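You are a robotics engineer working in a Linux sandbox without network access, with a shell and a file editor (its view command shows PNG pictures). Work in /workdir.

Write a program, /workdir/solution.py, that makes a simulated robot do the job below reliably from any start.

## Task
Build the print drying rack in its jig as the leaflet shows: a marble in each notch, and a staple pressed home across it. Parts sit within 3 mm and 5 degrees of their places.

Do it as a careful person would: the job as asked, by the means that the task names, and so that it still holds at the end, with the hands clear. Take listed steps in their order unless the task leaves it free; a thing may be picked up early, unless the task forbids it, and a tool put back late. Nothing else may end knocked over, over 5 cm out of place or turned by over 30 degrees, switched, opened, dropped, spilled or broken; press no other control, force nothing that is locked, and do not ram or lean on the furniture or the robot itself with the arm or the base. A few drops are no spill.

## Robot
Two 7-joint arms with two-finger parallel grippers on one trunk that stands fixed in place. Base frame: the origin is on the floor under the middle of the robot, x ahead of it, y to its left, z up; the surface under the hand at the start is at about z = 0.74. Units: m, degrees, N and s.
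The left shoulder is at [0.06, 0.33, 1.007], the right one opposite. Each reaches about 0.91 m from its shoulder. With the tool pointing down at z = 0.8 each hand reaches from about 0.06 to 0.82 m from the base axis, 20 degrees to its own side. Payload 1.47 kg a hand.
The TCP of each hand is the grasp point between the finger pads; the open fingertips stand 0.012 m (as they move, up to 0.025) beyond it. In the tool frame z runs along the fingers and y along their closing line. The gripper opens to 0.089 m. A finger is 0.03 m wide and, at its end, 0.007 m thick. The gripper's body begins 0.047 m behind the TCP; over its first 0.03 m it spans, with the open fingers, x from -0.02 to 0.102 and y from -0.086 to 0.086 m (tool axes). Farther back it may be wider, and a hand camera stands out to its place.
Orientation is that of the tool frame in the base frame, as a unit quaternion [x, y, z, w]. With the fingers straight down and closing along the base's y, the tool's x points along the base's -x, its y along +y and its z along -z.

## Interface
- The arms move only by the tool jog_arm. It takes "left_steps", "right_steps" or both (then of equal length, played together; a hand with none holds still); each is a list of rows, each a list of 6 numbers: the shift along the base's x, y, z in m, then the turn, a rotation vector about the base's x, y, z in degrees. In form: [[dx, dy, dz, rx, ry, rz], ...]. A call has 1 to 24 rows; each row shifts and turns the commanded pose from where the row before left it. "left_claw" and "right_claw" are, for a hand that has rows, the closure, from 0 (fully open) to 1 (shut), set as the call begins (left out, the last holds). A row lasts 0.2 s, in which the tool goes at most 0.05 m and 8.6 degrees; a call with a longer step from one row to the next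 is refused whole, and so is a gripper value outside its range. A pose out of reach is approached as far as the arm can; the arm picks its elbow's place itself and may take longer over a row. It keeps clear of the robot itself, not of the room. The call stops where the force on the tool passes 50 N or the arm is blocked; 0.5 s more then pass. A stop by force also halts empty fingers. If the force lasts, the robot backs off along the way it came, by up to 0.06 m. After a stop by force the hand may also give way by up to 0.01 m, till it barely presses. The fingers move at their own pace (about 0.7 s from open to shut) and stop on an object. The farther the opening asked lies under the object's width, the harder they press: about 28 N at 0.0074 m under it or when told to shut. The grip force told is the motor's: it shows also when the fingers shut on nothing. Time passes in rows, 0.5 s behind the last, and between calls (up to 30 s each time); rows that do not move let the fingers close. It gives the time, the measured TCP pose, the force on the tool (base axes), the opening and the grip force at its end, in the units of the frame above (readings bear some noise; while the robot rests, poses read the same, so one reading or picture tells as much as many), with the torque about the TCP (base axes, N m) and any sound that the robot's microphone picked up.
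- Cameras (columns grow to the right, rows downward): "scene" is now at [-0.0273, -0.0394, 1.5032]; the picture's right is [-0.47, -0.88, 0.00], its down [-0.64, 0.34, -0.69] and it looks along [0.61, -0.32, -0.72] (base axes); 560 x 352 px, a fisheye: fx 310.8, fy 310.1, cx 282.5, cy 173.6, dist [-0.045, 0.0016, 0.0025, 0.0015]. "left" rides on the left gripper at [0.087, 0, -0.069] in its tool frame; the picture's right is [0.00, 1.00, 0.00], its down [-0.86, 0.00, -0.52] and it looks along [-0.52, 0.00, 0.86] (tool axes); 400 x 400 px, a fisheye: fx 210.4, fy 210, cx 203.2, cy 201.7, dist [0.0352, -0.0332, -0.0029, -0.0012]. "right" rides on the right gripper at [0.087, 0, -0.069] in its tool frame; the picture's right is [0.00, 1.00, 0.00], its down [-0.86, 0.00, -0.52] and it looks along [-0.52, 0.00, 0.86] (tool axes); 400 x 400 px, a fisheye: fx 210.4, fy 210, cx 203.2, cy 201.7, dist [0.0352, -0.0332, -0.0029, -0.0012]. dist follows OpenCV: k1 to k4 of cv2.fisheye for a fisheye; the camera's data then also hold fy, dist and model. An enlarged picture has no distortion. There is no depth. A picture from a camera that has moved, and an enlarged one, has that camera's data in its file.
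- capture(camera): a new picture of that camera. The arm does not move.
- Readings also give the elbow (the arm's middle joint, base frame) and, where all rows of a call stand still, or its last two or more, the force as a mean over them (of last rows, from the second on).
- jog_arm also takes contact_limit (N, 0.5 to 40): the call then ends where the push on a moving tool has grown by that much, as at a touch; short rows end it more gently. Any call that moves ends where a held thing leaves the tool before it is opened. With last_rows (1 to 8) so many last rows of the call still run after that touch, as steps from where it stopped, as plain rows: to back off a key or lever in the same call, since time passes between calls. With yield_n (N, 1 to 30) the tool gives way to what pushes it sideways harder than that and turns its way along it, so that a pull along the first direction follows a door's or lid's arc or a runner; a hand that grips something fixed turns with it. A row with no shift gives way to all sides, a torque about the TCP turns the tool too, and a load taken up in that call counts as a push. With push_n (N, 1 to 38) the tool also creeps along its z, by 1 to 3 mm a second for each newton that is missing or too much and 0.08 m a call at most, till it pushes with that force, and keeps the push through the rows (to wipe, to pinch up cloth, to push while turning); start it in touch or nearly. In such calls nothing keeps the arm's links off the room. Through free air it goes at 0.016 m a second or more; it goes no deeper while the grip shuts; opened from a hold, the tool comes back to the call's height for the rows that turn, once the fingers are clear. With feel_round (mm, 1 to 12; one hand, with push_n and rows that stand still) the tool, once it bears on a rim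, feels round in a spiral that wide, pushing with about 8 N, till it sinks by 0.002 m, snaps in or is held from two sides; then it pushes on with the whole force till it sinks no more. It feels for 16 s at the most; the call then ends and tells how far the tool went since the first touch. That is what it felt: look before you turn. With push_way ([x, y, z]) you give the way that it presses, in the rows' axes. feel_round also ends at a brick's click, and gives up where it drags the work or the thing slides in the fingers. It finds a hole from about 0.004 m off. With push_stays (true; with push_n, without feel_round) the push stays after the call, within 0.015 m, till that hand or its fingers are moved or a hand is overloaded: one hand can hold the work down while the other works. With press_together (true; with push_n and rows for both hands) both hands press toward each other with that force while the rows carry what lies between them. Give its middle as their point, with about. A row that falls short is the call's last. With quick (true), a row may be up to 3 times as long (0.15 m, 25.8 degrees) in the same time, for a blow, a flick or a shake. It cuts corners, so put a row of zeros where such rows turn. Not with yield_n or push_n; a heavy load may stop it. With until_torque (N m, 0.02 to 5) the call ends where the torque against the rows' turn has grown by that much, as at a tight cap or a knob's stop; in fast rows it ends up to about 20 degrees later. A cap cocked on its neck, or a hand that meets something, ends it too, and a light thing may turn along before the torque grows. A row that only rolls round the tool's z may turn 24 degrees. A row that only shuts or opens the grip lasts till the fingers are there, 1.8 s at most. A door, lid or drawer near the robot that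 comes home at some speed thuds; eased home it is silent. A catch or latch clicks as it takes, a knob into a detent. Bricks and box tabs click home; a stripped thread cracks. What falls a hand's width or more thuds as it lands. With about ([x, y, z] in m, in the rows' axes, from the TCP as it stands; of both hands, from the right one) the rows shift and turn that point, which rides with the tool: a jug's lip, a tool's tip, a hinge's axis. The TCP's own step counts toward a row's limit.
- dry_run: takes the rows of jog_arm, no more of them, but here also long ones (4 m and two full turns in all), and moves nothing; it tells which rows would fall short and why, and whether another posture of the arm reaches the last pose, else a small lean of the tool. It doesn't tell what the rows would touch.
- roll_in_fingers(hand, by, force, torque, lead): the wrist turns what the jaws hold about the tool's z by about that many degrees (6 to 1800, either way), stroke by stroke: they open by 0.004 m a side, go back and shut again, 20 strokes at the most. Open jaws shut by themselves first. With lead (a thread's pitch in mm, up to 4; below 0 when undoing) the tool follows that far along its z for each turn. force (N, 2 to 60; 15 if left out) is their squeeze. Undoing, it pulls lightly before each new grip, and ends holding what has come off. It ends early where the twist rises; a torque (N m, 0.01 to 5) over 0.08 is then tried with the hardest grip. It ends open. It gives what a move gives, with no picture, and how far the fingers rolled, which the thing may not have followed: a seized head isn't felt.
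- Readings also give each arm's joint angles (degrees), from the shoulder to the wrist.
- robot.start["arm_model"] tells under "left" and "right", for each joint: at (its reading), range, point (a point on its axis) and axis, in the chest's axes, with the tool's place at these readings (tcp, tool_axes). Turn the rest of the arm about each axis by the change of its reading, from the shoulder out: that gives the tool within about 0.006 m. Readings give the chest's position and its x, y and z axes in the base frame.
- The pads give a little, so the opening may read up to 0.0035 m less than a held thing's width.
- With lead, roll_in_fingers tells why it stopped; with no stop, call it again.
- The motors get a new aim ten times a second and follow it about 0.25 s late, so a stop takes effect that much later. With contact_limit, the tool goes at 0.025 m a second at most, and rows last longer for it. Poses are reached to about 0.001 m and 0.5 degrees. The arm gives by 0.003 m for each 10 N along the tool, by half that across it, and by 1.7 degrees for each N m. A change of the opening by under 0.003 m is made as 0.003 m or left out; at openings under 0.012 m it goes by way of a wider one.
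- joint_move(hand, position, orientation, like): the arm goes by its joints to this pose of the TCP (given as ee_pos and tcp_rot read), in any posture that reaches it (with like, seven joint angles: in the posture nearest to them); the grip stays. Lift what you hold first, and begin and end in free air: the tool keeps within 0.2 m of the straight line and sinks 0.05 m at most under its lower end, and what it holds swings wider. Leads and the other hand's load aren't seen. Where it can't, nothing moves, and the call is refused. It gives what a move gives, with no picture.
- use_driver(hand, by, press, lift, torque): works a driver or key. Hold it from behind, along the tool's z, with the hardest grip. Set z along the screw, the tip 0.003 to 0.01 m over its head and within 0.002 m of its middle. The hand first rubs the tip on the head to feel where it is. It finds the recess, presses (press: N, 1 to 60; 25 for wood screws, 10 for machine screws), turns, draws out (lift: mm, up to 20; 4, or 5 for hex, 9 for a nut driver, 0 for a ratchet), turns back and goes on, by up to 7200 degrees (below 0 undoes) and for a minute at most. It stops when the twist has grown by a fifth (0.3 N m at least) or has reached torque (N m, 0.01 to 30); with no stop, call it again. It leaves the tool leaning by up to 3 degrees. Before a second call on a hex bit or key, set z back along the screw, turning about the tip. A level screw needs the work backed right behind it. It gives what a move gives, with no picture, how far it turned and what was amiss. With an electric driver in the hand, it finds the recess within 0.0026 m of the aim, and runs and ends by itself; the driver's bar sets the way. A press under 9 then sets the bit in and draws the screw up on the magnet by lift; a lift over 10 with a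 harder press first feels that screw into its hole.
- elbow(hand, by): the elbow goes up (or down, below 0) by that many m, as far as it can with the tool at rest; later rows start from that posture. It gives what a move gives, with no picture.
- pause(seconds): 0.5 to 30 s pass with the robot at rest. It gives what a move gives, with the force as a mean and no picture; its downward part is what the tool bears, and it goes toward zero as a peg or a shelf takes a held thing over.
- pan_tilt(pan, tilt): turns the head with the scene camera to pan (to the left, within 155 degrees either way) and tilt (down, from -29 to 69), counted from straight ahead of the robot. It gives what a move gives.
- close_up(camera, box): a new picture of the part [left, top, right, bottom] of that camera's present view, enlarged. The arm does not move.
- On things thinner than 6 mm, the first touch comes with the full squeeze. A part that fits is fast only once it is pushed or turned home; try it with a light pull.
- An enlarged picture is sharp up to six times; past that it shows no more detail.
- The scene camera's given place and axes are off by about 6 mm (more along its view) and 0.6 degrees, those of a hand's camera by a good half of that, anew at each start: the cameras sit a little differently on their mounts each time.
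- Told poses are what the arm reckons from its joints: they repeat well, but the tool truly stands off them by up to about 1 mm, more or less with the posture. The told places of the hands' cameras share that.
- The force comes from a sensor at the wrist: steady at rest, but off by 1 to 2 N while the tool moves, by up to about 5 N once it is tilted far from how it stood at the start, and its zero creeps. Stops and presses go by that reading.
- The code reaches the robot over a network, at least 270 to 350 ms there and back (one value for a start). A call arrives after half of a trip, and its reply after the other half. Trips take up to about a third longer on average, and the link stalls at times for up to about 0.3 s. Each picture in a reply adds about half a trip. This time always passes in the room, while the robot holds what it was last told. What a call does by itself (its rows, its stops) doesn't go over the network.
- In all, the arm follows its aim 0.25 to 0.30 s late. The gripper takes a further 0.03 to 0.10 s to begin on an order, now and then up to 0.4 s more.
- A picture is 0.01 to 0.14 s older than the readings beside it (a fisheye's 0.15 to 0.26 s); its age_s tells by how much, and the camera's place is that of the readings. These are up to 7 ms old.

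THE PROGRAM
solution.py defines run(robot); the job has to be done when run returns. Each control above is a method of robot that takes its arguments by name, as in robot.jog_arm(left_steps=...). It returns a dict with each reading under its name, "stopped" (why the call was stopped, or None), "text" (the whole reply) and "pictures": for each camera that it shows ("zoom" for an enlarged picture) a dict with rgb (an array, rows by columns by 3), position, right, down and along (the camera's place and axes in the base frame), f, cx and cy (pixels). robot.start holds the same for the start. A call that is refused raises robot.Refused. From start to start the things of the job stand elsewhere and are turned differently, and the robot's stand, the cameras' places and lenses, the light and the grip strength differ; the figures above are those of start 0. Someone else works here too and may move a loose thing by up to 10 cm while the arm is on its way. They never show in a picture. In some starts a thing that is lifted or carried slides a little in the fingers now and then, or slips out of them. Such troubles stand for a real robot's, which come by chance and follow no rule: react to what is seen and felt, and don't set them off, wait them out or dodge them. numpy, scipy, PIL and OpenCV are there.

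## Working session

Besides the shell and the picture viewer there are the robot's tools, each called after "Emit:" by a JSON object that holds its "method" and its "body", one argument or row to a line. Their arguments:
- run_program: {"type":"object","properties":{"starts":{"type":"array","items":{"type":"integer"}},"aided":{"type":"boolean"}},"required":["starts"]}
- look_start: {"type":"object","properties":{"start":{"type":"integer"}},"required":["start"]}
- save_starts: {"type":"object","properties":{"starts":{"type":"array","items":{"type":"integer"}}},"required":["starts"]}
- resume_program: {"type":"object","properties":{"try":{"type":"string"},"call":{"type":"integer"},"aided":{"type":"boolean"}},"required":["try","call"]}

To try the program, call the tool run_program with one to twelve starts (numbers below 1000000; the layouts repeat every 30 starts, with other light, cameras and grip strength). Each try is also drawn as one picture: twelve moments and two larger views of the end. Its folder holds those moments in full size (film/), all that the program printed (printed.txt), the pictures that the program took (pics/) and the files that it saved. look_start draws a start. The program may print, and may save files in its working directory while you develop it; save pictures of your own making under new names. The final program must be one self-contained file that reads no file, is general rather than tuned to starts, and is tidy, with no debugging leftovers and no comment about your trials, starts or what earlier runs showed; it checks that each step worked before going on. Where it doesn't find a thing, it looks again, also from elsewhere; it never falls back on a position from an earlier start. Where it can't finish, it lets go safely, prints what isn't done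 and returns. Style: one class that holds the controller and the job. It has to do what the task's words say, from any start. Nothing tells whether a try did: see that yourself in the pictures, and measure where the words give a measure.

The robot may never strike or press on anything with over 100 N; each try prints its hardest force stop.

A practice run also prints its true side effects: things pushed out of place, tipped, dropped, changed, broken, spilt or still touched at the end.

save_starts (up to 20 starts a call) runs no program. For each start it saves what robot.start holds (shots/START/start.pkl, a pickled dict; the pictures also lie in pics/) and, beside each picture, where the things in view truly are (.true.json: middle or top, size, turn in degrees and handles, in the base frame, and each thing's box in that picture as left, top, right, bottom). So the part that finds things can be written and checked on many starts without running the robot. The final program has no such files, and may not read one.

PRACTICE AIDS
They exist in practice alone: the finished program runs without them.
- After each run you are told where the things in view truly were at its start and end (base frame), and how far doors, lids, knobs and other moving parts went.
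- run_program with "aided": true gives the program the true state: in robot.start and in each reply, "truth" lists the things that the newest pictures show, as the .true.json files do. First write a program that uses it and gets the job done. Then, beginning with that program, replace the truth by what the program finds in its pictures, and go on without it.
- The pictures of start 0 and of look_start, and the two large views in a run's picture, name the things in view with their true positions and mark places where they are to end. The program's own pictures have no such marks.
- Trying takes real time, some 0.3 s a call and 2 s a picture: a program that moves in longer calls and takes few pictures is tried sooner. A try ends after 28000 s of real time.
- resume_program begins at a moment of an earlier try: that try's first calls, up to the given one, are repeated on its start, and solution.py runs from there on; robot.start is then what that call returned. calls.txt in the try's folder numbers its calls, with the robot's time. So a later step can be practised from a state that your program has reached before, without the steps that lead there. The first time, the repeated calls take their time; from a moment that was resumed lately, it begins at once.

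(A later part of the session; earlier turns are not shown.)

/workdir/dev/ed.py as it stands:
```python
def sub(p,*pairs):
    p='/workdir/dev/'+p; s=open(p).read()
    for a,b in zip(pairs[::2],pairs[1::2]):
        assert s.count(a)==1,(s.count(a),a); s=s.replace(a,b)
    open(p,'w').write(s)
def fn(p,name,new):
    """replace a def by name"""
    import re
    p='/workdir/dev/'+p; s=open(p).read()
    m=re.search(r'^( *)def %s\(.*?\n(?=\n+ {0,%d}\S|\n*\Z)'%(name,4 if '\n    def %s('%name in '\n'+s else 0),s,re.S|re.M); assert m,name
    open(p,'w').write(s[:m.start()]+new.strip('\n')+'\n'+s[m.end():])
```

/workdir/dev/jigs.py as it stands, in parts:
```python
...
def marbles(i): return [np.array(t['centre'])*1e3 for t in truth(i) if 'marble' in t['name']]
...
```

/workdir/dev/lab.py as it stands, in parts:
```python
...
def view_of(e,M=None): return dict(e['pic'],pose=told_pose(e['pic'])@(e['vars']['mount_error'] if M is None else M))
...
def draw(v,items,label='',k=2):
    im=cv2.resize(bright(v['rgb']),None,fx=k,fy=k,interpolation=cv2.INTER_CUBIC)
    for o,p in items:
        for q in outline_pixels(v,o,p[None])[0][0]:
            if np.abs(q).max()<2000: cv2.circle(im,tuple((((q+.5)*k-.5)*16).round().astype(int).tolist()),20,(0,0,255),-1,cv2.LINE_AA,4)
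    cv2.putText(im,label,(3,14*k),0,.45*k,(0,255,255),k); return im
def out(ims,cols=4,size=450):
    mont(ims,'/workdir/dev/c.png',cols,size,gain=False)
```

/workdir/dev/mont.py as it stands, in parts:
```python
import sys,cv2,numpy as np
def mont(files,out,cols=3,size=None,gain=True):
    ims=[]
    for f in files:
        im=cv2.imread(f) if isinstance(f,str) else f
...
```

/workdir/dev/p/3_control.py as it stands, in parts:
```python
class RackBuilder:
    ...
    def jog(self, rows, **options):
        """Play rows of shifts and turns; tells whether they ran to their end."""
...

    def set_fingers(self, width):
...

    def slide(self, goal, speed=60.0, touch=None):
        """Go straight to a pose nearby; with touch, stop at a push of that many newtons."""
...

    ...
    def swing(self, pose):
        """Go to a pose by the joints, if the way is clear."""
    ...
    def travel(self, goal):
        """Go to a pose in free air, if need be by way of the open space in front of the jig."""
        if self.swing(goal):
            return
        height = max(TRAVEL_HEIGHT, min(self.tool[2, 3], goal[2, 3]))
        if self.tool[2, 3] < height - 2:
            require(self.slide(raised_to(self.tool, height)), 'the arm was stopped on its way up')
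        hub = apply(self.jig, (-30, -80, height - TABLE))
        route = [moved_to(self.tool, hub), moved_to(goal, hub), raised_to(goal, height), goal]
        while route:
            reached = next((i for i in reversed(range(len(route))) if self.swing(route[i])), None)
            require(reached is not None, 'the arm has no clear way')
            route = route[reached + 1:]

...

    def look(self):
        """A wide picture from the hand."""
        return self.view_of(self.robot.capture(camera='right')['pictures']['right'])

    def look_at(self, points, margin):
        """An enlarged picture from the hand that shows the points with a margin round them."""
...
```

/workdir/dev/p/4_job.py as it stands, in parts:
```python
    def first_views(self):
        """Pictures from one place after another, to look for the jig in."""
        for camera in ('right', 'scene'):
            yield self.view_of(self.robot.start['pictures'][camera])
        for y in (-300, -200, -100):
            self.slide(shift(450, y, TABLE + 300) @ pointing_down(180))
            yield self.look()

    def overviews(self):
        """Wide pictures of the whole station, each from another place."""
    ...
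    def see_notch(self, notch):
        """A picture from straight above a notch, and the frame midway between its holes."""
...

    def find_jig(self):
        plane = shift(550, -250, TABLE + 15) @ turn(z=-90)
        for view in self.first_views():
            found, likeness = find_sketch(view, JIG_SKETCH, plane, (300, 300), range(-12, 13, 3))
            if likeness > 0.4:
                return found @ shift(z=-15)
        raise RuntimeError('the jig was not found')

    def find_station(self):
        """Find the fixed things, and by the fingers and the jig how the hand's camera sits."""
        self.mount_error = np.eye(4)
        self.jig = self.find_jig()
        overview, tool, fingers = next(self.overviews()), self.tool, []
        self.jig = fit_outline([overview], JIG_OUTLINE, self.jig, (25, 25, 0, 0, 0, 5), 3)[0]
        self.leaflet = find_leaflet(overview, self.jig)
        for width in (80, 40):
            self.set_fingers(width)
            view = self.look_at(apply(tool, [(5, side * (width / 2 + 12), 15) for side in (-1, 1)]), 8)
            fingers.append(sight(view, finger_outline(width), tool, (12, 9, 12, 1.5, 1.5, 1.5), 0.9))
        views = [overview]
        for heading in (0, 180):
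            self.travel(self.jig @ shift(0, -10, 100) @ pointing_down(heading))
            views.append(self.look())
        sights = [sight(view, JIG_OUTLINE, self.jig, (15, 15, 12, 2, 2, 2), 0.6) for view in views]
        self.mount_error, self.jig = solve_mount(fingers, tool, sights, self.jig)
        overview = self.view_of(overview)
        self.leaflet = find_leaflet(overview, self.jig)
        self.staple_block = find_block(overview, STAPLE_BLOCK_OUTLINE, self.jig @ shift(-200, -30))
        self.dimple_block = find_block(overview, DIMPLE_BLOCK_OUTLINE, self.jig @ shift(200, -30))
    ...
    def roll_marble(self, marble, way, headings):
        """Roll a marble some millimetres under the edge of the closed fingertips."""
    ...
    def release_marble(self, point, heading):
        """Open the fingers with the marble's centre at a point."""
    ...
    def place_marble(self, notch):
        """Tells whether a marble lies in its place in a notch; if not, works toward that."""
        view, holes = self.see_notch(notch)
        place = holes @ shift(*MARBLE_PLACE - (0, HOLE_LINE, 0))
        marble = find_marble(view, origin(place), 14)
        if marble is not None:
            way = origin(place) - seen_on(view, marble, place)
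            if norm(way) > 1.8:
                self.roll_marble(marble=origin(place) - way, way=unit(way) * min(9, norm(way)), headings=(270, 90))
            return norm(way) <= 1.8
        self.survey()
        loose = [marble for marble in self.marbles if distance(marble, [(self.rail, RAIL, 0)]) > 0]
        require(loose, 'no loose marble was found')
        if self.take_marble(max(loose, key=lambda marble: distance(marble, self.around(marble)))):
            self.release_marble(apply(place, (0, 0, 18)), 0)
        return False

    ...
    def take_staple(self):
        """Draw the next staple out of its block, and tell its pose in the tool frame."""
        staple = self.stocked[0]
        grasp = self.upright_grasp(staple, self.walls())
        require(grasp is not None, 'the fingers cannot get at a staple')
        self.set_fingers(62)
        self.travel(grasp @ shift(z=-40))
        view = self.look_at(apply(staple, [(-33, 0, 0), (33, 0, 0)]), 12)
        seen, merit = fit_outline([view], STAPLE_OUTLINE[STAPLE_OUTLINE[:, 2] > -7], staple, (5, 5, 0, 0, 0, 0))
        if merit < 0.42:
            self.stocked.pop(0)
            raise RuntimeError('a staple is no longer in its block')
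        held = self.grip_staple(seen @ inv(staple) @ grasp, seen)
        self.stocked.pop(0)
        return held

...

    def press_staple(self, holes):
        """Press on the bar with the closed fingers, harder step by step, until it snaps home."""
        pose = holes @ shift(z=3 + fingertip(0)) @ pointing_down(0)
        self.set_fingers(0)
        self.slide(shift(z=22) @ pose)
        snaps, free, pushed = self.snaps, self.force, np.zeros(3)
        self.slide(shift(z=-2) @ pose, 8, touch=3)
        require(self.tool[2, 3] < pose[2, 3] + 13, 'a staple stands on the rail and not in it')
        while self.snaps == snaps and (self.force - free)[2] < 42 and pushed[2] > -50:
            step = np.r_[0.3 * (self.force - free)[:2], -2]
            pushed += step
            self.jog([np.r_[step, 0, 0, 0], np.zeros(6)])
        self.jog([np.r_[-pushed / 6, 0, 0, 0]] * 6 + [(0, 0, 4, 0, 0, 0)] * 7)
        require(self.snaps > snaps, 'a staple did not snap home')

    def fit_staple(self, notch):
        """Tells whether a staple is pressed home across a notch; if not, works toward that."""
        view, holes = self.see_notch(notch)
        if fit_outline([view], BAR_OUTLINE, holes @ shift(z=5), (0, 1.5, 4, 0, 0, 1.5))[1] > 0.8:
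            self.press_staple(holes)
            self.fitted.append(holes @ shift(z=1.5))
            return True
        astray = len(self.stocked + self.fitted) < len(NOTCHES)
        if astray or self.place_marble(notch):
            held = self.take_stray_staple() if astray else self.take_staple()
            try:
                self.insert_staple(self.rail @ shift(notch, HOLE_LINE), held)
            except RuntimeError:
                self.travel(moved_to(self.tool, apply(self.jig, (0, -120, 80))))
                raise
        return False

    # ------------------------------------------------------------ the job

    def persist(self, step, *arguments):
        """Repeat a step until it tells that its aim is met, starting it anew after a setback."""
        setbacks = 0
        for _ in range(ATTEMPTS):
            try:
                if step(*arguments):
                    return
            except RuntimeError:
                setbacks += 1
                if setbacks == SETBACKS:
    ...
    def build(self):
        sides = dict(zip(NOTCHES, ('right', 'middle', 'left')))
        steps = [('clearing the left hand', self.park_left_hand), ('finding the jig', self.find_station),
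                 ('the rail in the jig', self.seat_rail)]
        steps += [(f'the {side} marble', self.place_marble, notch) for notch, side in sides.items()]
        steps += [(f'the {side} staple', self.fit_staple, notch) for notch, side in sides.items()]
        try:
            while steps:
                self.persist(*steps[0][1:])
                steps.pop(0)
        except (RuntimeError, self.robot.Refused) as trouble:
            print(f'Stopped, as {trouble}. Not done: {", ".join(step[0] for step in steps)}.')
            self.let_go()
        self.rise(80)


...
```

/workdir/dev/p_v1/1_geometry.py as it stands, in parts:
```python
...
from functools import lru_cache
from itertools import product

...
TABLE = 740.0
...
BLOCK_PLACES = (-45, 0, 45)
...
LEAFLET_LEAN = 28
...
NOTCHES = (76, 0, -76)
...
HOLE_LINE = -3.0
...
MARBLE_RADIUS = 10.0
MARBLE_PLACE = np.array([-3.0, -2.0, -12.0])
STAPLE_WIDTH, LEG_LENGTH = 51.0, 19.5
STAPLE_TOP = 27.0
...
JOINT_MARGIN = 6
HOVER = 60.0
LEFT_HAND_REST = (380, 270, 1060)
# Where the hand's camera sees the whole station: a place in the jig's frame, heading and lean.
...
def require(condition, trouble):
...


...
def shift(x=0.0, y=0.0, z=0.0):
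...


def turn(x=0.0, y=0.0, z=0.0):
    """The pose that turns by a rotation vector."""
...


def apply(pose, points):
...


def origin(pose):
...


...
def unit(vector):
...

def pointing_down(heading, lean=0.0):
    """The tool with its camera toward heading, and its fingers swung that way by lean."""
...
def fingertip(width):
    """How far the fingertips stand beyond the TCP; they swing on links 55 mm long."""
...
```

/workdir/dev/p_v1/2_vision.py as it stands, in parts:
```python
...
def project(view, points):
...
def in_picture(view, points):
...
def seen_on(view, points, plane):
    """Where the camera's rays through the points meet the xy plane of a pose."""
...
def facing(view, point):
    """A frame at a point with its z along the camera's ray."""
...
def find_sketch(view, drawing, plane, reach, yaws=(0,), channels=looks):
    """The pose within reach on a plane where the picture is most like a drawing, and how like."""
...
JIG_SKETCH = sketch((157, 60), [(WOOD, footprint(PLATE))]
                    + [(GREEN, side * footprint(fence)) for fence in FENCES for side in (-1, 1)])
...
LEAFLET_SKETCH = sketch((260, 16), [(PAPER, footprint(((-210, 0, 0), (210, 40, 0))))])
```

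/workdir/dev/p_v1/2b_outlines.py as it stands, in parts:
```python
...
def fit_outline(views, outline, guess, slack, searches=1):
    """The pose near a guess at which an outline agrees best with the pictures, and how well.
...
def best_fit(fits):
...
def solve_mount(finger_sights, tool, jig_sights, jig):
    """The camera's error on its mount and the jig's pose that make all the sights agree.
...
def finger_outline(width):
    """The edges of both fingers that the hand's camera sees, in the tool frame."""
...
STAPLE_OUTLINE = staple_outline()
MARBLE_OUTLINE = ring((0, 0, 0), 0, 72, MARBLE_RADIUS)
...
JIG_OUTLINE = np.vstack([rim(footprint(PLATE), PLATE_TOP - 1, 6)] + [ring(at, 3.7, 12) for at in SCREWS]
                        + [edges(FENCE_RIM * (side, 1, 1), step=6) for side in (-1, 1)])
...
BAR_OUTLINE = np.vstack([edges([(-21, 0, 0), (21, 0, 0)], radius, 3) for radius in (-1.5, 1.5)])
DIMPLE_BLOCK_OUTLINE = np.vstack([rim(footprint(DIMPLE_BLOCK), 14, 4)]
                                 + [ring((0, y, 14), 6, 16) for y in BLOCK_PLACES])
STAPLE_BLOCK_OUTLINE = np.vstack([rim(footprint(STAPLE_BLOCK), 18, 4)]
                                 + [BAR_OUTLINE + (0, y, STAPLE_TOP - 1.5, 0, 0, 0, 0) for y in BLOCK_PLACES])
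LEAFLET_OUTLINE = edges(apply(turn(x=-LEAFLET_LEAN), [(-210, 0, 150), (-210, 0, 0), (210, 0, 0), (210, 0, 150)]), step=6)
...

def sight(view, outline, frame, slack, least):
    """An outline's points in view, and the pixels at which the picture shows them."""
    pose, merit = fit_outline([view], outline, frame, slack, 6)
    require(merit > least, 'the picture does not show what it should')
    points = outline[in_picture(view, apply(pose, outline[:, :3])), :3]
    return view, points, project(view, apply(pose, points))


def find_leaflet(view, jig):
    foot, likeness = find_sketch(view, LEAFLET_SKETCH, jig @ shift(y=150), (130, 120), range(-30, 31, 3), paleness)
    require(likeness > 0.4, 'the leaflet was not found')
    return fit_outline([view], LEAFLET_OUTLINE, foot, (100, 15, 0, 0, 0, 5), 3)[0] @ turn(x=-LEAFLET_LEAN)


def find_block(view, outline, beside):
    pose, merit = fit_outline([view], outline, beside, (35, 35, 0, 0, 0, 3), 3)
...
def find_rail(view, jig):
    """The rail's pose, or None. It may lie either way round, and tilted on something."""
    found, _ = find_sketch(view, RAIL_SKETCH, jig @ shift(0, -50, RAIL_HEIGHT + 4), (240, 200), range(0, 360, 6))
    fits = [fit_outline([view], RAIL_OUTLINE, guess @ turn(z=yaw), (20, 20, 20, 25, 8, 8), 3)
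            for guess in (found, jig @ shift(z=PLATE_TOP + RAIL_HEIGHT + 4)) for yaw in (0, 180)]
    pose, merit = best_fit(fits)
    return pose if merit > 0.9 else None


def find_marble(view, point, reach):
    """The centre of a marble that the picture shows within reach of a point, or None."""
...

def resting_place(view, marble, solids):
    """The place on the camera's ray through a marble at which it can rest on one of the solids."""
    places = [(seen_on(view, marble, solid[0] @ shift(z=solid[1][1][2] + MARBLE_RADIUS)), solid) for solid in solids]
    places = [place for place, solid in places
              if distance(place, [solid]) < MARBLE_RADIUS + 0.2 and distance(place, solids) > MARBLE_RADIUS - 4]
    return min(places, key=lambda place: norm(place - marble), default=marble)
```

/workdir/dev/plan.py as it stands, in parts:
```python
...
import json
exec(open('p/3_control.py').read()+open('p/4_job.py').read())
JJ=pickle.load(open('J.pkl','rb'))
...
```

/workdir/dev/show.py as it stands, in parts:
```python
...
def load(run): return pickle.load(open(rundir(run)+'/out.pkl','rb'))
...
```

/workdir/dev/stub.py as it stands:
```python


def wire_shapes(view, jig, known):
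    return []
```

```bash
cd /workdir/dev; cat fits.py; python fits.py 019 020 022 | cut -c1-330; cat cover.py; cat cover.txt | head -40
```

```text
import sys,glob,re,numpy as np
R={}
for f in sorted(glob.glob(f'/workdir/runs/{sys.argv[1]}_*/log.txt')):
    for l in open(f):
        if l.startswith('  FIT'):
            w=l.split(); R.setdefault((w[1],w[2]),[]).append(float(w[3]))
for k,x in R.items():
    x=np.sort(x); print(*k,len(x),x[:5],'med',np.median(x).round(2),'max',x[-1], 'gap',(x[np.diff(x).argmax():][:2] if len(x)>1 else ''))
find_station 230 6 [0.83 0.91 0.98 1.14 1.16] med 1.06 max 1.21 gap [0.98 1.14]
find_leaflet 120 12 [1.32 1.35 1.37 1.47 1.53] med 1.55 max 1.72 gap [1.37 1.47]
sight 120 12 [0.63 1.38 1.42 1.46 1.52] med 1.56 max 1.8 gap [0.63 1.38]
sight 230 18 [0.91 0.91 0.98 1.02 1.09] med 1.18 max 1.33 gap [1.02 1.09]
find_block 188 6 [0.96 1.2  1.26 1.28 1.35] med 1.27 max 1.38 gap [0.96 1.2 ]
find_block 138 6 [1.44 1.49 1.64 1.7  1.76] med 1.67 max 1.8 gap [1.49 1.64]
find_rail 238 164 [0.21 0.22 0.25 0.25 0.25] med 0.56 max 1.83 gap [0.85 1.37]
find_marble 72 1018 [0.23 0.23 0.24 0.24 0.24] med 1.34 max 2.07 gap [0.52 0.61]
see_rail 238 17 [1.18 1.26 1.28 1.4  1.42] med 1.48 max 1.78 gap [1.28 1.4 ]
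see_notch 73 86 [0.9  0.92 0.94 0.98 1.03] med 1.62 max 1.93 gap [1.26 1.34]
fit_staple 28 30 [-0.06 -0.04 -0.01 -0.01 -0.01] med 0.7 max 1.68 gap [0.07 1.32]
take_staple 64 15 [0.59 0.59 0.59 0.66 0.67] med 0.71 max 0.85 gap [0.59 0.66]
aim_staple 144 36 [0.52 0.58 0.68 0.69 0.71] med 0.98 max 1.07 gap [0.73 0.87]
aim_staple 73 18 [1.4  1.67 1.74 1.76 1.87] med 1.91 max 1.99 gap [1.4  1.67]
from plan import *
for i in (13,2,10):
    b=builder(i); b.rail=b.jig@shift(z=35); print(i,origin(b.jig),six(inv(b.jig)@b.leaflet))
    for v in range(140,-221,-20):
        s=''
        for u in list(range(-270,250,20))+[250,260,270,280]:
            m=apply(b.jig,(u,v,10)); b.marbles=[]
            if distance(m,b.obstacles())<10: s+='#'; continue
            if distance(m,b.obstacles())>45: s+=' '; continue
            b.marbles=[m]
            if b.marble_grasp(m) is not None: s+='.'; continue
            try: b.set_fingers=None; b.roll_marble(m,b.way_out(m),range(0,360,30))
            except RuntimeError: s+='X'
            except TypeError: s+='r'
        print('%4d'%v,s,flush=True)
13 [ 535. -205.  740.] [ 16.37 138.23   0.   -27.99   0.98  -3.92]
 140   ......##################XXXX
 120    ...................####X.XX
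 100         ....................XX
  80      ........................X
  60  ............................X
  40 ......################.......X
  20 ..#######################....X
   0 ..#######################....X
 -20 ..#######################....X
 -40 ..#######################....X
 -60 ..####r...............###....X
 -80 ..####................###....X
-100 ..####..            ..###....X
-120 ........            .........X
-140  ......              ........X
-160                           ...X
-180                           ...X
-200                           ...X
-220                           ...X
2 [ 685. -205.  740.] [  0. 115.   0. -28.   0.   0.]
 140  .X######################XXXXX
 120  .r######################X..XX
 100  ...........................XX
  80   ...........................X
  60  ............................X
  40 ......################.......X
  20 ..#######################....X
   0 ..#######################....X
 -20 ..#######################....X
 -40 ..#######################....X
 -60 ..####r...............###....X
 -80 ..####................###....X
-100 ..####..            ..###....X
-120 ........            .........X
-140  ......              ........X
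-160                           ...X
-180                           ...X
-200                           ...X
-220                           ...X
```

```bash
cd /workdir/dev; python fits.py '02[02]' | cut -c1-330; cat ed.py; grep -h "FIT find_marble" ../runs/02[02]_*/log.txt | awk '{print int($4*10)/10}' | sort -n | uniq -c | tr '\n' ' '
```

```text
find_station 230 18 [0.48 0.48 0.48 0.49 0.49] med 1.08 max 1.33 gap [0.5  0.98]
find_leaflet 120 22 [1.24 1.25 1.35 1.35 1.43] med 1.52 max 1.82 gap [1.71 1.82]
sight 120 22 [1.5  1.52 1.52 1.56 1.56] med 1.64 max 1.79 gap [1.62 1.67]
sight 230 33 [1.01 1.04 1.06 1.06 1.06] med 1.2 max 1.42 gap [1.36 1.42]
find_block 188 11 [1.2  1.2  1.22 1.26 1.28] med 1.31 max 1.43 gap [1.36 1.43]
find_block 138 11 [1.65 1.65 1.66 1.69 1.7 ] med 1.7 max 1.9 gap [1.81 1.9 ]
find_rail 238 256 [0.28 0.28 0.28 0.29 0.29] med 0.81 max 1.85 gap [0.95 1.46]
find_marble 72 1446 [0.31 0.31 0.32 0.33 0.34] med 1.44 max 2.11 gap [0.68 0.96]
see_rail 238 24 [0.85 1.38 1.38 1.39 1.4 ] med 1.62 max 1.87 gap [0.85 1.38]
see_notch 73 166 [0.99 0.99 1.02 1.02 1.03] med 1.75 max 2.04 gap [1.36 1.48]
fit_staple 28 66 [-0.13 -0.13 -0.11 -0.1  -0.09] med 0.7 max 1.62 gap [0.13 1.27]
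take_staple 64 33 [0.53 0.55 0.56 0.57 0.58] med 0.66 max 0.91 gap [0.83 0.9 ]
aim_staple 144 86 [0.82 0.82 0.82 0.82 0.82] med 0.96 max 1.17 gap [1.08 1.16]
aim_staple 73 43 [1.76 1.76 1.85 1.86 1.86] med 1.93 max 2.03 gap [1.76 1.85]
def sub(p,*pairs):
    p='/workdir/dev/'+p; s=open(p).read()
    for a,b in zip(pairs[::2],pairs[1::2]):
        assert s.count(a)==1,(s.count(a),a); s=s.replace(a,b)
    open(p,'w').write(s)
def fn(p,name,new):
    """replace a def by name"""
    import re
    p='/workdir/dev/'+p; s=open(p).read()
    m=re.search(r'^( *)def %s\(.*?\n(?=\n+ {0,%d}\S|\n*\Z)'%(name,4 if '\n    def %s('%name in '\n'+s else 0),s,re.S|re.M); assert m,name
    open(p,'w').write(s[:m.start()]+new.strip('\n')+'\n'+s[m.end():])
     31 0.3      32 0.4       3 0.5       2 0.6      10 0.9      79 1      81 1.1     140 1.2     203 1.3     236 1.4     212 1.5     113 1.6      32 1.7      70 1.8     122 1.9      72 2       8 2.1 
```

```bash
cd /workdir/dev; cat > t23.py <<'EOF'
from lab import *
ims=[]
for d in sorted(glob.glob('../runs/019_*')+glob.glob('../runs/02[02]_*')):
    r=d.split('/')[-1].replace('_start','/'); L=load(r); s=r
    for e in L:
        for who,o,p,m in e.get('fits',[]):
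            if who=='take_staple':
                v=view_of(e); b=fit_outline([v],BAR_OUTLINE,p,(0,1,0,0,0,0))[1]; f=fit_outline([v],BAR_OUTLINE,p@shift(0,-18),(0,5,0,0,0,0))[1]
                s+=f' [{m:.2f} bar {b:.2f} off {f:.2f}]'
                if m<0.57: ims.append(draw(v,[(o,p)],r))
            if who=='fit_staple' and m>0.8:
                v=view_of(e); holes=e['fits'][0][2]; place=holes @ shift(*MARBLE_PLACE - (0, HOLE_LINE, 0))
                q,mm=fit_outline([v], MARBLE_OUTLINE, facing(v, origin(place)), (8, 8, 5, 0, 0, 0))
                s+=f' m{mm:.2f}/{norm(origin(place)-seen_on(v,origin(q),place)):.1f}'
                if mm<0.95: ims.append(draw(v,[(MARBLE_OUTLINE,q)],r))
    print(s)
out(ims[:8],4,400)
EOF
python t23.py
```

```text
019/31 [0.59 bar 1.11 off 0.18] m1.62/0.2 [0.69 bar 1.07 off 0.18] m1.61/0.1 [0.70 bar 1.05 off 0.29] m1.67/0.5
019/32 [0.59 bar 0.91 off 0.20] m1.21/1.1 [0.59 bar 0.85 off 0.10] m1.27/0.8 [0.66 bar 0.93 off 0.17] m1.27/1.4
019/40 [0.75 bar 1.07 off 0.31] m1.54/0.6 [0.67 bar 1.13 off 0.04] m1.54/0.7 [0.77 bar 1.09 off 0.21] m1.57/1.0
019/43
019/49 [0.71 bar 0.94 off 0.25] m1.56/0.3 [0.85 bar 1.24 off 0.20] m1.56/0.6 [0.81 bar 1.17 off 0.21] m1.56/0.9
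019/54 [0.72 bar 1.09 off 0.35] m1.56/0.7 [0.78 bar 1.17 off 0.26] m1.54/0.4 [0.79 bar 0.99 off 0.39] m1.53/0.4
020/42 [0.53 bar 1.10 off 0.12] m1.49/0.3 [0.58 bar 1.10 off 0.16] m1.54/1.4 [0.55 bar 1.04 off 0.07] m1.55/0.2
020/43 [0.58 bar 1.10 off 0.13] m1.39/0.3 [0.56 bar 1.13 off 0.04] m1.56/0.7 [0.67 bar 0.98 off 0.18] m1.45/0.8
020/46 [0.61 bar 1.22 off 0.15] m1.52/0.3 [0.60 bar 1.11 off 0.13] m1.61/0.6 [0.66 bar 1.11 off 0.27] m1.56/0.6
020/50 [0.63 bar 1.08 off 0.20] m1.41/0.5 [0.58 bar 1.09 off 0.14] m1.42/0.8 [0.61 bar 1.02 off 0.21] m1.47/0.1
022/60 [0.70 bar 1.15 off 0.34] m1.55/0.2 [0.65 bar 1.15 off 0.40] m1.67/1.1 [0.72 bar 1.19 off 0.46] m1.54/1.0
022/63 [0.68 bar 1.03 off 0.42] m1.45/0.3 [0.60 bar 1.02 off 0.26] m1.54/1.3 [0.67 bar 0.94 off 0.49] m1.43/0.5
022/64 [0.71 bar 1.16 off 0.38] m1.69/0.9 [0.83 bar 1.19 off 0.50] m1.68/0.3 [0.90 bar 1.22 off 0.43] m1.75/0.7
022/65 [0.64 bar 1.16 off 0.28] m1.61/0.8 [0.57 bar 1.08 off 0.13] m1.70/0.4 [0.66 bar 1.13 off 0.40] m1.64/0.2
022/67 [0.70 bar 1.08 off 0.26] m1.53/0.3 [0.64 bar 1.06 off 0.25] m1.56/0.9 [0.71 bar 1.05 off 0.19] m1.55/0.7
022/68
022/69 [0.66 bar 1.08 off 0.25] m1.58/0.6 [0.77 bar 1.13 off 0.24] m1.68/0.9 [0.91 bar 1.29 off 0.18] m1.62/0.6
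022/74 [0.62 bar 1.15 off 0.35] m1.57/0.3 [0.66 bar 1.13 off 0.26] m1.63/0.6 [0.75 bar 1.13 off 0.30] m1.60/0.3
```

View /workdir/dev/c.png

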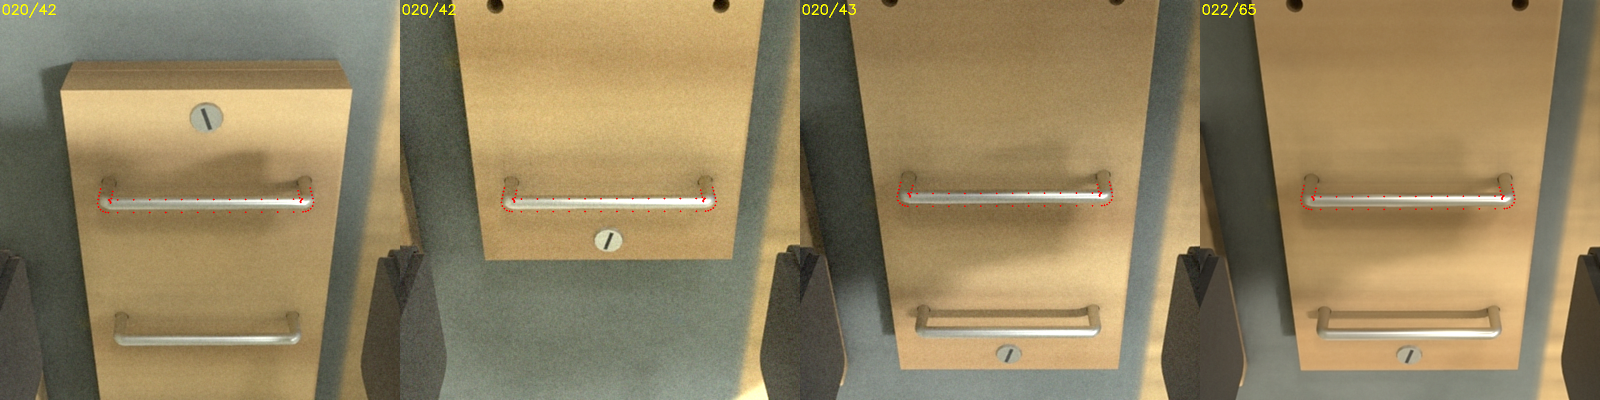

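```bash
cd /workdir/dev; cat > /tmp/e.py <<'EOF'
import sys; sys.path.insert(0,'/workdir/dev')
from ed import *
J='p/4_job.py'; C='p/3_control.py'; O='p/2b_outlines.py'
fn(J,'first_views','''
    def first_views(self):
        """Pictures from the hand and from the head, with the hand at one place after another."""
        yield self.look(), self.look('scene')
        for y in (-300, -200, -100):
            self.slide(shift(450, y, TABLE + 310) @ pointing_down(180))
            yield self.look(), self.look('scene')
''')
fn(J,'find_jig','''
    def find_jig(self):
        """Find the jig roughly from afar, and make sure of it from above."""
        plane = shift(550, -250, TABLE + 15) @ turn(z=-90)
        for views in self.first_views():
            found, likeness = best_fit(find_sketch(view, JIG_SKETCH, plane, (300, 300), range(-12, 13, 3))
                                       for view in views)
            if likeness > 0.47:
                self.jig = found @ shift(z=-15)
                views = list(islice(self.overviews(), 1))
                require(views, 'the hand cannot get over the jig')
                self.jig, merit = fit_outline(views, JIG_OUTLINE, self.jig, (40, 40, 0, 0, 0, 5), 9)
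                if merit > 0.68:
                    return True
        raise RuntimeError('the jig was not found')

    def find_surroundings(self):
        """Find the leaflet, and the blocks for the staples and the marbles."""
        for view in self.overviews():
            found = (find_leaflet(view, self.jig),
                     find_block(view, STAPLE_BLOCK_OUTLINE, self.jig @ shift(-200, -30)),
                     find_block(view, DIMPLE_BLOCK_OUTLINE, self.jig @ shift(200, -30)))
            if all(pose is not None for pose in found):
                self.leaflet, self.staple_block, self.dimple_block = found
                self.stocked = [self.staple_block @ shift(0, y, STAPLE_TOP - 1.5) for y in BLOCK_PLACES]
                return
        raise RuntimeError('the leaflet or a block beside the jig was not found')
''')
fn(J,'find_station','''
    def measure_station(self):
        """Learn from the fingers and the jig how the hand's camera sits, and where the jig is."""
        self.find_surroundings()
        tool, fingers, jigs = self.tool, [], []
        for width in (80, 40, 70, 50, 60):
            if len(fingers) < 2:
                self.set_fingers(width)
                view = self.look_at(apply(tool, [(5, side * (width / 2 + 12), 15) for side in (-1, 1)]), 8)
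                fingers += sight(view, finger_outline(width), tool, (12, 9, 12, 1.5, 1.5, 1.5), 1.0)
        self.set_fingers(0)
        for heading in (0, 180, 330, 210, 270):
            jigs += sight(self.look(), JIG_OUTLINE, self.jig, (15, 15, 12, 2, 2, 2), 0.7)
            if len(jigs) == 3:
                break
            self.set_fingers(40)
            self.travel(self.jig @ shift(0, -10, 100) @ pointing_down(heading))
        require(len(fingers) == 2 and len(jigs) == 3, 'the fingers or the jig cannot be made out')
        self.mount_error, self.jig = solve_mount(fingers, tool, jigs, self.jig)
        self.find_surroundings()
        return True
''')
fn(O,'sight','''
def sight(view, outline, frame, slack, least):
    """The view with an outline's points and their pixels, in a list that is empty if not seen."""
    pose, merit = fit_outline([view], outline, frame, slack, 6)
    points = outline[in_picture(view, apply(pose, outline[:, :3])), :3]
    return [(view, points, project(view, apply(pose, points)))] if merit > least else []
''')
fn(O,'find_leaflet','''
def find_leaflet(view, jig):
    """The pose of the middle of the leaflet's foot, with z up the sheet, or None."""
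    foot, likeness = find_sketch(view, LEAFLET_SKETCH, jig @ shift(y=150), (130, 120), range(-30, 31, 3), paleness)
    foot, merit = fit_outline([view], LEAFLET_OUTLINE, foot, (100, 15, 0, 0, 0, 5), 3)
    return foot @ turn(x=-LEAFLET_LEAN) if likeness > 0.4 and merit > 0.7 else None
''')
fn(O,'find_block','''
def find_block(view, outline, guess):
    pose, merit = fit_outline([view], outline, guess, (35, 35, 0, 0, 0, 3), 3)
    return pose if merit > 0.65 else None
''')
sub(O,"return pose if merit > 0.9 else None","return pose if merit > 1.05 else None")
sub(C,'''    def look(self):
        """A wide picture from the hand."""
        return self.view_of(self.robot.capture(camera='right')['pictures']['right'])
''','''    def look(self, camera='right'):
        """A wide picture."""
        return self.view_of(self.robot.capture(camera=camera)['pictures'][camera])
''','''        if self.swing(goal):
            return
''','''        if np.allclose(goal, self.aim, atol=0.001) or self.swing(goal):
            return
''')
sub('p/1_geometry.py','from itertools import product','from itertools import islice, product')
sub(J,"('finding the jig', self.find_station),","('finding the jig', self.find_jig),\n                 ('measuring the station', self.measure_station),",
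'''        seen, merit = fit_outline([view], STAPLE_OUTLINE[STAPLE_OUTLINE[:, 2] > -7], staple, (5, 5, 0, 0, 0, 0))
        if merit < 0.42:
''','''        seen = fit_outline([view], STAPLE_OUTLINE[STAPLE_OUTLINE[:, 2] > -7], staple, (5, 5, 0, 0, 0, 0))[0]
        if fit_outline([view], BAR_OUTLINE, seen, (0, 1, 0, 0, 0, 0))[1] < 0.65:
''')
fn(J,'press_staple','''
    def press_staple(self, holes):
        """Press on the bar with the closed fingers, harder step by step, until it snaps home."""
        pose = holes @ shift(z=3 + fingertip(0)) @ pointing_down(0)
        self.set_fingers(0)
        self.slide(shift(z=22) @ pose)
        snaps, free, pushed = self.snaps, self.force, np.zeros(3)
        self.slide(shift(z=-2) @ pose, 8, touch=3)
        require(self.tool[2, 3] < pose[2, 3] + 13, 'a staple stands on the rail and not in it')
        while self.snaps == snaps and (self.force - free)[2] < FULL_PRESS and pushed[2] > -50:
            step = np.r_[0.3 * (self.force - free)[:2], -2]
            pushed += step
            self.jog([np.r_[step, 0, 0, 0], np.zeros(6)])
        bottomed = (self.force - free)[2] >= FULL_PRESS and self.tool[2, 3] < pose[2, 3] + 1
        self.jog([np.r_[-pushed / 6, 0, 0, 0]] * 6 + [(0, 0, 4, 0, 0, 0)] * 7)
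        require(self.snaps > snaps or bottomed, 'a staple did not go home')
''')
sub('p/1_geometry.py','HOVER = 60.0','HOVER = 60.0\nFULL_PRESS = 40.0')
sub(J,'''    # ------------------------------------------------------------ the job
''','''    # ------------------------------------------------------------ the job

    def inspect(self):
        """See that each notch has its marble in place and its staple across."""
        for notch in reversed(NOTCHES):
            view, holes = self.see_notch(notch)
            way = way_to_place(view, holes)
            require(way is not None and norm(way) < 3, 'a marble is not in its place')
            require(shows_bar(view, holes), 'a staple is not in its place')
        return True
''',"""        try:
            while steps:""","""        steps += [('the last check', self.inspect)]
        try:
            while steps:""",
"if fit_outline([view], BAR_OUTLINE, holes @ shift(z=5), (0, 1.5, 4, 0, 0, 1.5))[1] > 0.8:","if shows_bar(view, holes):",
'''        place = holes @ shift(*MARBLE_PLACE - (0, HOLE_LINE, 0))
        marble = find_marble(view, origin(place), 14)
        if marble is not None:
            way = origin(place) - seen_on(view, marble, place)
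            if norm(way) > 1.8:
                self.roll_marble(marble=origin(place) - way, way=unit(way) * min(9, norm(way)), headings=(270, 90))
''','''        place, way = apply(holes, MARBLE_PLACE), way_to_place(view, holes)
        if way is not None:
            if norm(way) > 1.8:
                self.roll_marble(place - way, unit(way) * min(9, norm(way)), (270, 90))
''',"self.release_marble(apply(place, (0, 0, 18)), 0)","self.release_marble(place + (0, 0, 18), 0)")
sub('p/1_geometry.py','MARBLE_PLACE = np.array([-3.0, -2.0, -12.0])','MARBLE_PLACE = (-3.0, 1.0, -12.0)  # from midway between the holes of its notch')
sub(O,'''def resting_place(''','''def way_to_place(view, holes):
    """The way from the marble in a notch to its place there, or None if the notch is empty."""
    place = holes @ shift(*MARBLE_PLACE)
    marble = find_marble(view, origin(place), 14)
    return None if marble is None else origin(place) - seen_on(view, marble, place)


def shows_bar(view, holes):
    """Whether a staple stands in the holes of a notch."""
    return fit_outline([view], BAR_OUTLINE, holes @ shift(z=5), (0, 1.5, 4, 0, 0, 1.5))[1] > 0.8


def resting_place(''')
EOF
python /tmp/e.py; bash mk.sh dev/stub.py dev/rec.py; grep -h -A12 "press_staple>slide" ../runs/022_start74/log.txt | head -24 | cut -c1-200
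```

```text
#124 t268.6 fit_staple>press_staple>slide [ 633.5 -281.8  824.3] F [-0.6  0.4  0.3] w 0.0 22.4 
#125 t272.6 fit_staple>press_staple>slide [ 633.7 -282.   802.4] F [-0.9  0.1  1.5] w 0.0 22.0 STOP stopped in row 16 (right hand): the force on the tool changed by as much as was asked; the commanded
#126 t273.9 fit_staple>press_staple [ 634.2 -282.   802.3] F [-1.7  0.5  6.6] w 0.0 21.5 
#127 t275.2 fit_staple>press_staple [ 633.9 -282.1  802.6] F [-2.9  0.3  8.7] w 0.0 22.3  heard: snap
#128 t278.7 fit_staple>press_staple [ 634.  -281.9  830.3] F [-0.7  0.6  0.2] w 0.0 22.7 
#129 t281.0 fit_staple>see_notch>travel>swing [ 633.5 -125.4  834.2] F [-0.6  0.6  0.1] w 0.0 22.4 
#130 pic44 fit_staple>see_notch>look_at
  FIT see_notch 73 1.81 [-0.5  0.1  0. ] [ 0. -0. -0.] at [ 633.6 -205.4  775.6]
  FIT fit_staple 28 0.0 [ 0.  -1.4 -4. ] [ 0.  -0.   1.5] at [ 632.3 -205.4  776.6]
#131 t283.6 fit_staple>place_marble>see_notch>travel>swing [ 632.7 -123.3  834. ] F [-0.5  0.4  0.1] w 0.0 22.0 
#132 pic45 fit_staple>place_marble>see_notch>look_at
  FIT see_notch 73 1.84 [-0.5  0.  -0. ] [ 0. -0. -0.] at [ 633.5 -205.4  775.6]
  FIT find_marble 72 2.03 [ 0.3  0.5 -2.3] [0. 0. 0.] at [ 634.3 -202.   766. ]
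  FIT find_marble 72 2.03 [ 0.3  0.5 -2.3] [0. 0. 0.] at [ 634.3 -202.   766. ]
--
#152 t353.4 fit_staple>press_staple>slide [ 633.3 -205.6  825.1] F [-0.9  0.7  0.3] w 0.0 22.2 
#153 t357.4 fit_staple>press_staple>slide [ 634.1 -205.8  804.2] F [-0.6  0.5  0.5] w 0.0 22.2 STOP stopped in row 16 (right hand): the force on the tool changed by as much as was asked; the commanded
#154 t358.7 fit_staple>press_staple [ 634.1 -205.8  802.5] F [-0.7  0.4  1. ] w 0.0 21.9 
#155 t360.0 fit_staple>press_staple [ 634.5 -205.8  802.4] F [-1.3  0.4  4.7] w 0.0 21.9 
#156 t361.4 fit_staple>press_staple [ 634.6 -205.8  802.3] F [-3.   0.5  8.6] w 0.0 22.2  heard: snap
#157 t364.8 fit_staple>press_staple [ 634.5 -206.   832. ] F [-0.7  0.7  0.4] w 0.0 23.0 
#158 t366.3 fit_staple>see_notch>travel>swing [632.5 -47.  835.2] F [-0.7  0.5  0.7] w 0.0 22.9 
#159 pic50 fit_staple>see_notch>look_at
  FIT see_notch 73 1.95 [0.1 0.6 0. ] [ 0. -0. -0.] at [ 633.9 -130.   776. ]
```

Emit:
{"method": "run_program", "body": {
  "starts": [68,75,77,78,81,82,83,85,86,87,88,89],
  "aided": true
}}

```text
start 68: the program ran to its end; ended at 430 s after 196 calls; force stops 0; side effects: none; picture: runs/024_start68/film.png
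truly, at the start (base frame, m): notched rail middle [0.516, -0.27, 0.753], turned -91.0 degrees; blue marble middle [0.573, -0.227, 0.75], turned -168.0 degrees; blue marble middle [0.556, -0.498, 0.75], turned -135.0 degrees; blue marble middle [0.445, -0.298, 0.75], turned -134.0 degrees; wire staple middle [0.55, -0.055, 0.757], turned -90.0 degrees; wire staple middle [0.595, -0.055, 0.757], turned -90.0 degrees; blue bundle middle [0.615, 0.055, 0.748], turned 0.0 degrees; white sample box right front ear middle [0.528, 0.137, 0.741], turned to -0.0 degrees (shut 90.0, open 0.0); white sample box right side middle [0.615, 0.137, 0.741], turned to 0.0 degrees (shut 90.0, open 0.0); white sample box right back ear middle [0.703, 0.137, 0.741], turned to 0.0 degrees (shut 90.0, open 0.0); white sample box inner wall middle [0.468, 0.29, 0.741], turned to -0.0 degrees (shut 90.0, open 0.0); white sample box wall top middle [0.497, 0.29, 0.741], turned to -0.0 degrees (shut 90.0, open 0.0)
truly, at the end (base frame, m): notched rail middle [0.635, -0.255, 0.762], turned -90.0 degrees; blue marble middle [0.633, -0.176, 0.763], turned -78.0 degrees; blue marble middle [0.633, -0.253, 0.763], turned 44.0 degrees; blue marble middle [0.634, -0.328, 0.763], turned -134.0 degrees; wire staple middle [0.632, -0.331, 0.768], turned -90.0 degrees; wire staple middle [0.632, -0.255, 0.768], turned -90.0 degrees; wire staple middle [0.632, -0.179, 0.768], turned -90.0 degrees; drying rack leaflet middle [0.871, -0.306, 0.873], turned -86.0 degrees; white sample box inner wall middle [0.468, 0.29, 0.741], turned to -0.0 degrees (shut 90.0, open 0.0); white sample box wall top middle [0.497, 0.29, 0.741], turned to -0.0 degrees (shut 90.0, open 0.0); blue bundle middle [0.615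, 0.055, 0.748], turned 0.0 degrees; white sample box front wall middle [0.527, 0.29, 0.741], turned to -0.0 degrees (shut 90.0, open 0.0); white sample box right front ear middle [0.528, 0.137, 0.741], turned to -0.0 degrees (shut 90.0, open 0.0); white sample box left front ear middle [0.528, 0.443, 0.741], turned to -0.0 degrees (shut 90.0, open 0.0); white sample box middle [0.615, 0.29, 0.741], turned -90.0 degrees; white sample box right side middle [0.615, 0.137, 0.741], turned to 0.0 degrees (shut 90.0, open 0.0)
truly, parts that move: white sample box right front ear turns from 90 (shut) to 0 (open) degrees: -0 at the start, -0 to -0 on the way, -0 at the end; white sample box right side turns from 90 (shut) to 0 (open) degrees: 0 at the start, 0 to 0 on the way, 0 at the end; white sample box right back ear turns from 90 (shut) to 0 (open) degrees: 0 at the start, 0 to 0 on the way, 0 at the end; white sample box inner wall turns from 90 (shut) to 0 (open) degrees: -0 at the start, -0 to -0 on the way, -0 at the end; white sample box wall top turns from 90 (shut) to 0 (open) degrees: -0 at the start, -0 to -0 on the way, -0 at the end; white sample box front wall turns from 90 (shut) to 0 (open) degrees: -0 at the start, -0 to -0 on the way, -0 at the end; white sample box left front ear turns from 90 (shut) to 0 (open) degrees: -0 at the start, -0 to -0 on the way, -0 at the end; white sample box left side turns from 90 (shut) to 0 (open) degrees: 0 at the start, 0 to 0 on the way, 0 at the end
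196;430.2

start 75: the program ran to its end; ended at 266 s after 124 calls; force stops 0; side effects: none; picture: runs/024_start75/film.png
truly, at the start (base frame, m): notched rail middle [0.489, -0.215, 0.753], turned 93.0 degrees; blue marble middle [0.639, -0.164, 0.759], turned 139.0 degrees; blue marble middle [0.622, -0.219, 0.759], turned -69.0 degrees; blue marble middle [0.713, -0.355, 0.75], turned -40.0 degrees; wire staple middle [0.55, -0.005, 0.757], turned -90.0 degrees; wire staple middle [0.595, -0.005, 0.757], turned -90.0 degrees; wire staple middle [0.64, -0.005, 0.757], turned -90.0 degrees; white sample box right front ear middle [0.528, 0.187, 0.741], turned to -0.0 degrees (shut 90.0, open 0.0); blue bundle middle [0.615, 0.105, 0.748], turned 0.0 degrees; white sample box right side middle [0.615, 0.187, 0.741], turned to 0.0 degrees (shut 90.0, open 0.0); drying rack leaflet middle [0.883, -0.136, 0.873], turned -91.0 degrees; white sample box inner wall middle [0.468, 0.34, 0.741], turned to -0.0 degrees (shut 90.0, open 0.0); white sample box wall top middle [0.497, 0.34, 0.741], turned to -0.0 degrees (shut 90.0, open 0.0); white sample box front wall middle [0.527, 0.34, 0.741], turned to -0.0 degrees (shut 90.0, open 0.0)
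truly, at the end (base frame, m): notched rail middle [0.489, -0.215, 0.753], turned 93.0 degrees; blue marble middle [0.595, -0.395, 0.762], turned 66.0 degrees; blue marble middle [0.55, -0.395, 0.762], turned -138.0 degrees; blue marble middle [0.713, -0.355, 0.75], turned -40.0 degrees; wire staple middle [0.55, -0.005, 0.757], turned -90.0 degrees; wire staple middle [0.595, -0.005, 0.757], turned -90.0 degrees; wire staple middle [0.64, -0.005, 0.757], turned -90.0 degrees; white sample box inner wall middle [0.468, 0.34, 0.741], turned to -0.0 degrees (shut 90.0, open 0.0); white sample box wall top middle [0.497, 0.34, 0.741], turned to -0.0 degrees (shut 90.0, open 0.0); white sample box front wall middle [0.527, 0.34, 0.741], turned to -0.0 degrees (shut 90.0, open 0.0); white sample box right front ear middle [0.528, 0.187, 0.741], turned to -0.0 degrees (shut 90.0, open 0.0); blue bundle middle [0.615, 0.105, 0.748], turned 0.0 degrees; white sample box middle [0.615, 0.34, 0.741], turned -90.0 degrees; white sample box right side middle [0.615, 0.187, 0.741], turned to 0.0 degrees (shut 90.0, open 0.0); drying rack leaflet middle [0.883, -0.136, 0.873], turned -91.0 degrees; white sample box left front ear middle [0.528, 0.493, 0.741], turned to -0.0 degrees (shut 90.0, open 0.0)
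truly, parts that move: white sample box right front ear turns from 90 (shut) to 0 (open) degrees: -0 at the start, -0 to -0 on the way, -0 at the end; white sample box right side turns from 90 (shut) to 0 (open) degrees: 0 at the start, 0 to 0 on the way, 0 at the end; white sample box inner wall turns from 90 (shut) to 0 (open) degrees: -0 at the start, -0 to -0 on the way, -0 at the end; white sample box wall top turns from 90 (shut) to 0 (open) degrees: -0 at the start, -0 to -0 on the way, -0 at the end; white sample box front wall turns from 90 (shut) to 0 (open) degrees: -0 at the start, -0 to -0 on the way, -0 at the end; white sample box left front ear turns from 90 (shut) to 0 (open) degrees: -0 at the start, -0 to -0 on the way, -0 at the end; white sample box right back ear turns from 90 (shut) to 0 (open) degrees: 0 at the start, 0 to 0 on the way, 0 at the end; white sample box right lid wing turns from 90 (shut) to 0 (open) degrees: 0 at the start, 0 to 0 on the way, 0 at the end
124;265.4;the rail is no longer where it was;the rail is no longer where it was;the rail is no longer where it was;the rail is no longer where it was;the rail is no longer where it was;the rail is no longer where it was;the rail is no longer where it was; as the rail is no longer where it was. Not done: the rail in the jig, the right marble, the middle marble, the left marble, the right staple, the middle staple, the left staple, the last check.

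start 77: the program ran to its end; ended at 475 s after 212 calls; force stops 0; side effects: none; picture: runs/024_start77/film.png
truly, at the start (base frame, m): notched rail middle [0.409, -0.301, 0.753], turned 85.0 degrees; blue marble middle [0.493, -0.281, 0.75], turned 66.0 degrees; blue marble middle [0.518, -0.195, 0.75], turned -94.0 degrees; blue marble middle [0.566, -0.289, 0.759], turned 98.0 degrees; wire staple middle [0.5, -0.055, 0.757], turned -90.0 degrees; wire staple middle [0.545, -0.055, 0.757], turned -90.0 degrees; wire staple middle [0.59, -0.055, 0.757], turned -90.0 degrees; blue bundle middle [0.565, 0.055, 0.748], turned 0.0 degrees; white sample box right side middle [0.565, 0.137, 0.741], turned to 0.0 degrees (shut 90.0, open 0.0); white sample box right front ear middle [0.478, 0.137, 0.741], turned to -0.0 degrees (shut 90.0, open 0.0); white sample box right back ear middle [0.653, 0.137, 0.741], turned to 0.0 degrees (shut 90.0, open 0.0); white sample box right lid wing middle [0.739, 0.149, 0.741], turned to 0.0 degrees (shut 90.0, open 0.0); white sample box middle [0.565, 0.29, 0.741], turned -90.0 degrees; white sample box front wall middle [0.477, 0.29, 0.741], turned to -0.0 degrees (shut 90.0, open 0.0); white sample box wall top middle [0.447, 0.29, 0.741], turned to -0.0 degrees (shut 90.0, open 0.0); white sample box back wall middle [0.653, 0.29, 0.741], turned to -0.0 degrees (shut 90.0, open 0.0)
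truly, at the end (base frame, m): notched rail middle [0.585, -0.254, 0.762], turned -90.0 degrees; blue marble middle [0.582, -0.252, 0.763], turned 66.0 degrees; blue marble middle [0.582, -0.175, 0.763], turned -4.0 degrees; blue marble middle [0.583, -0.327, 0.763], turned 101.0 degrees; wire staple middle [0.583, -0.33, 0.768], turned -90.0 degrees; wire staple middle [0.582, -0.254, 0.768], turned -90.0 degrees; wire staple middle [0.582, -0.178, 0.768], turned -90.0 degrees; drying rack leaflet middle [0.835, -0.263, 0.873], turned -92.0 degrees; white sample box inner wall middle [0.418, 0.29, 0.741], turned to -0.0 degrees (shut 90.0, open 0.0); white sample box wall top middle [0.447, 0.29, 0.741], turned to -0.0 degrees (shut 90.0, open 0.0); white sample box front wall middle [0.477, 0.29, 0.741], turned to -0.0 degrees (shut 90.0, open 0.0); blue bundle middle [0.565, 0.055, 0.748], turned 0.0 degrees; white sample box right front ear middle [0.478, 0.137, 0.741], turned to -0.0 degrees (shut 90.0, open 0.0); white sample box middle [0.565, 0.29, 0.741], turned -90.0 degrees; white sample box left front ear middle [0.478, 0.443, 0.741], turned to -0.0 degrees (shut 90.0, open 0.0); white sample box right side middle [0.565, 0.137, 0.741], turned to 0.0 degrees (shut 90.0, open 0.0)
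truly, parts that move: white sample box right side turns from 90 (shut) to 0 (open) degrees: 0 at the start, 0 to 0 on the way, 0 at the end; white sample box right front ear turns from 90 (shut) to 0 (open) degrees: -0 at the start, -0 to -0 on the way, -0 at the end; white sample box right back ear turns from 90 (shut) to 0 (open) degrees: 0 at the start, 0 to 0 on the way, 0 at the end; white sample box right lid wing turns from 90 (shut) to 0 (open) degrees: 0 at the start, 0 to 0 on the way, 0 at the end; white sample box front wall turns from 90 (shut) to 0 (open) degrees: -0 at the start, -0 to -0 on the way, -0 at the end; white sample box wall top turns from 90 (shut) to 0 (open) degrees: -0 at the start, -0 to -0 on the way, -0 at the end; white sample box back wall turns from 90 (shut) to 0 (open) degrees: -0 at the start, -0 to -0 on the way, -0 at the end; white sample box inner wall turns from 90 (shut) to 0 (open) degrees: -0 at the start, -0 to -0 on the way, -0 at the end
212;474.6

start 78: the program ran to its end; ended at 420 s after 195 calls; force stops 0; side effects: none; picture: runs/024_start78/film.png
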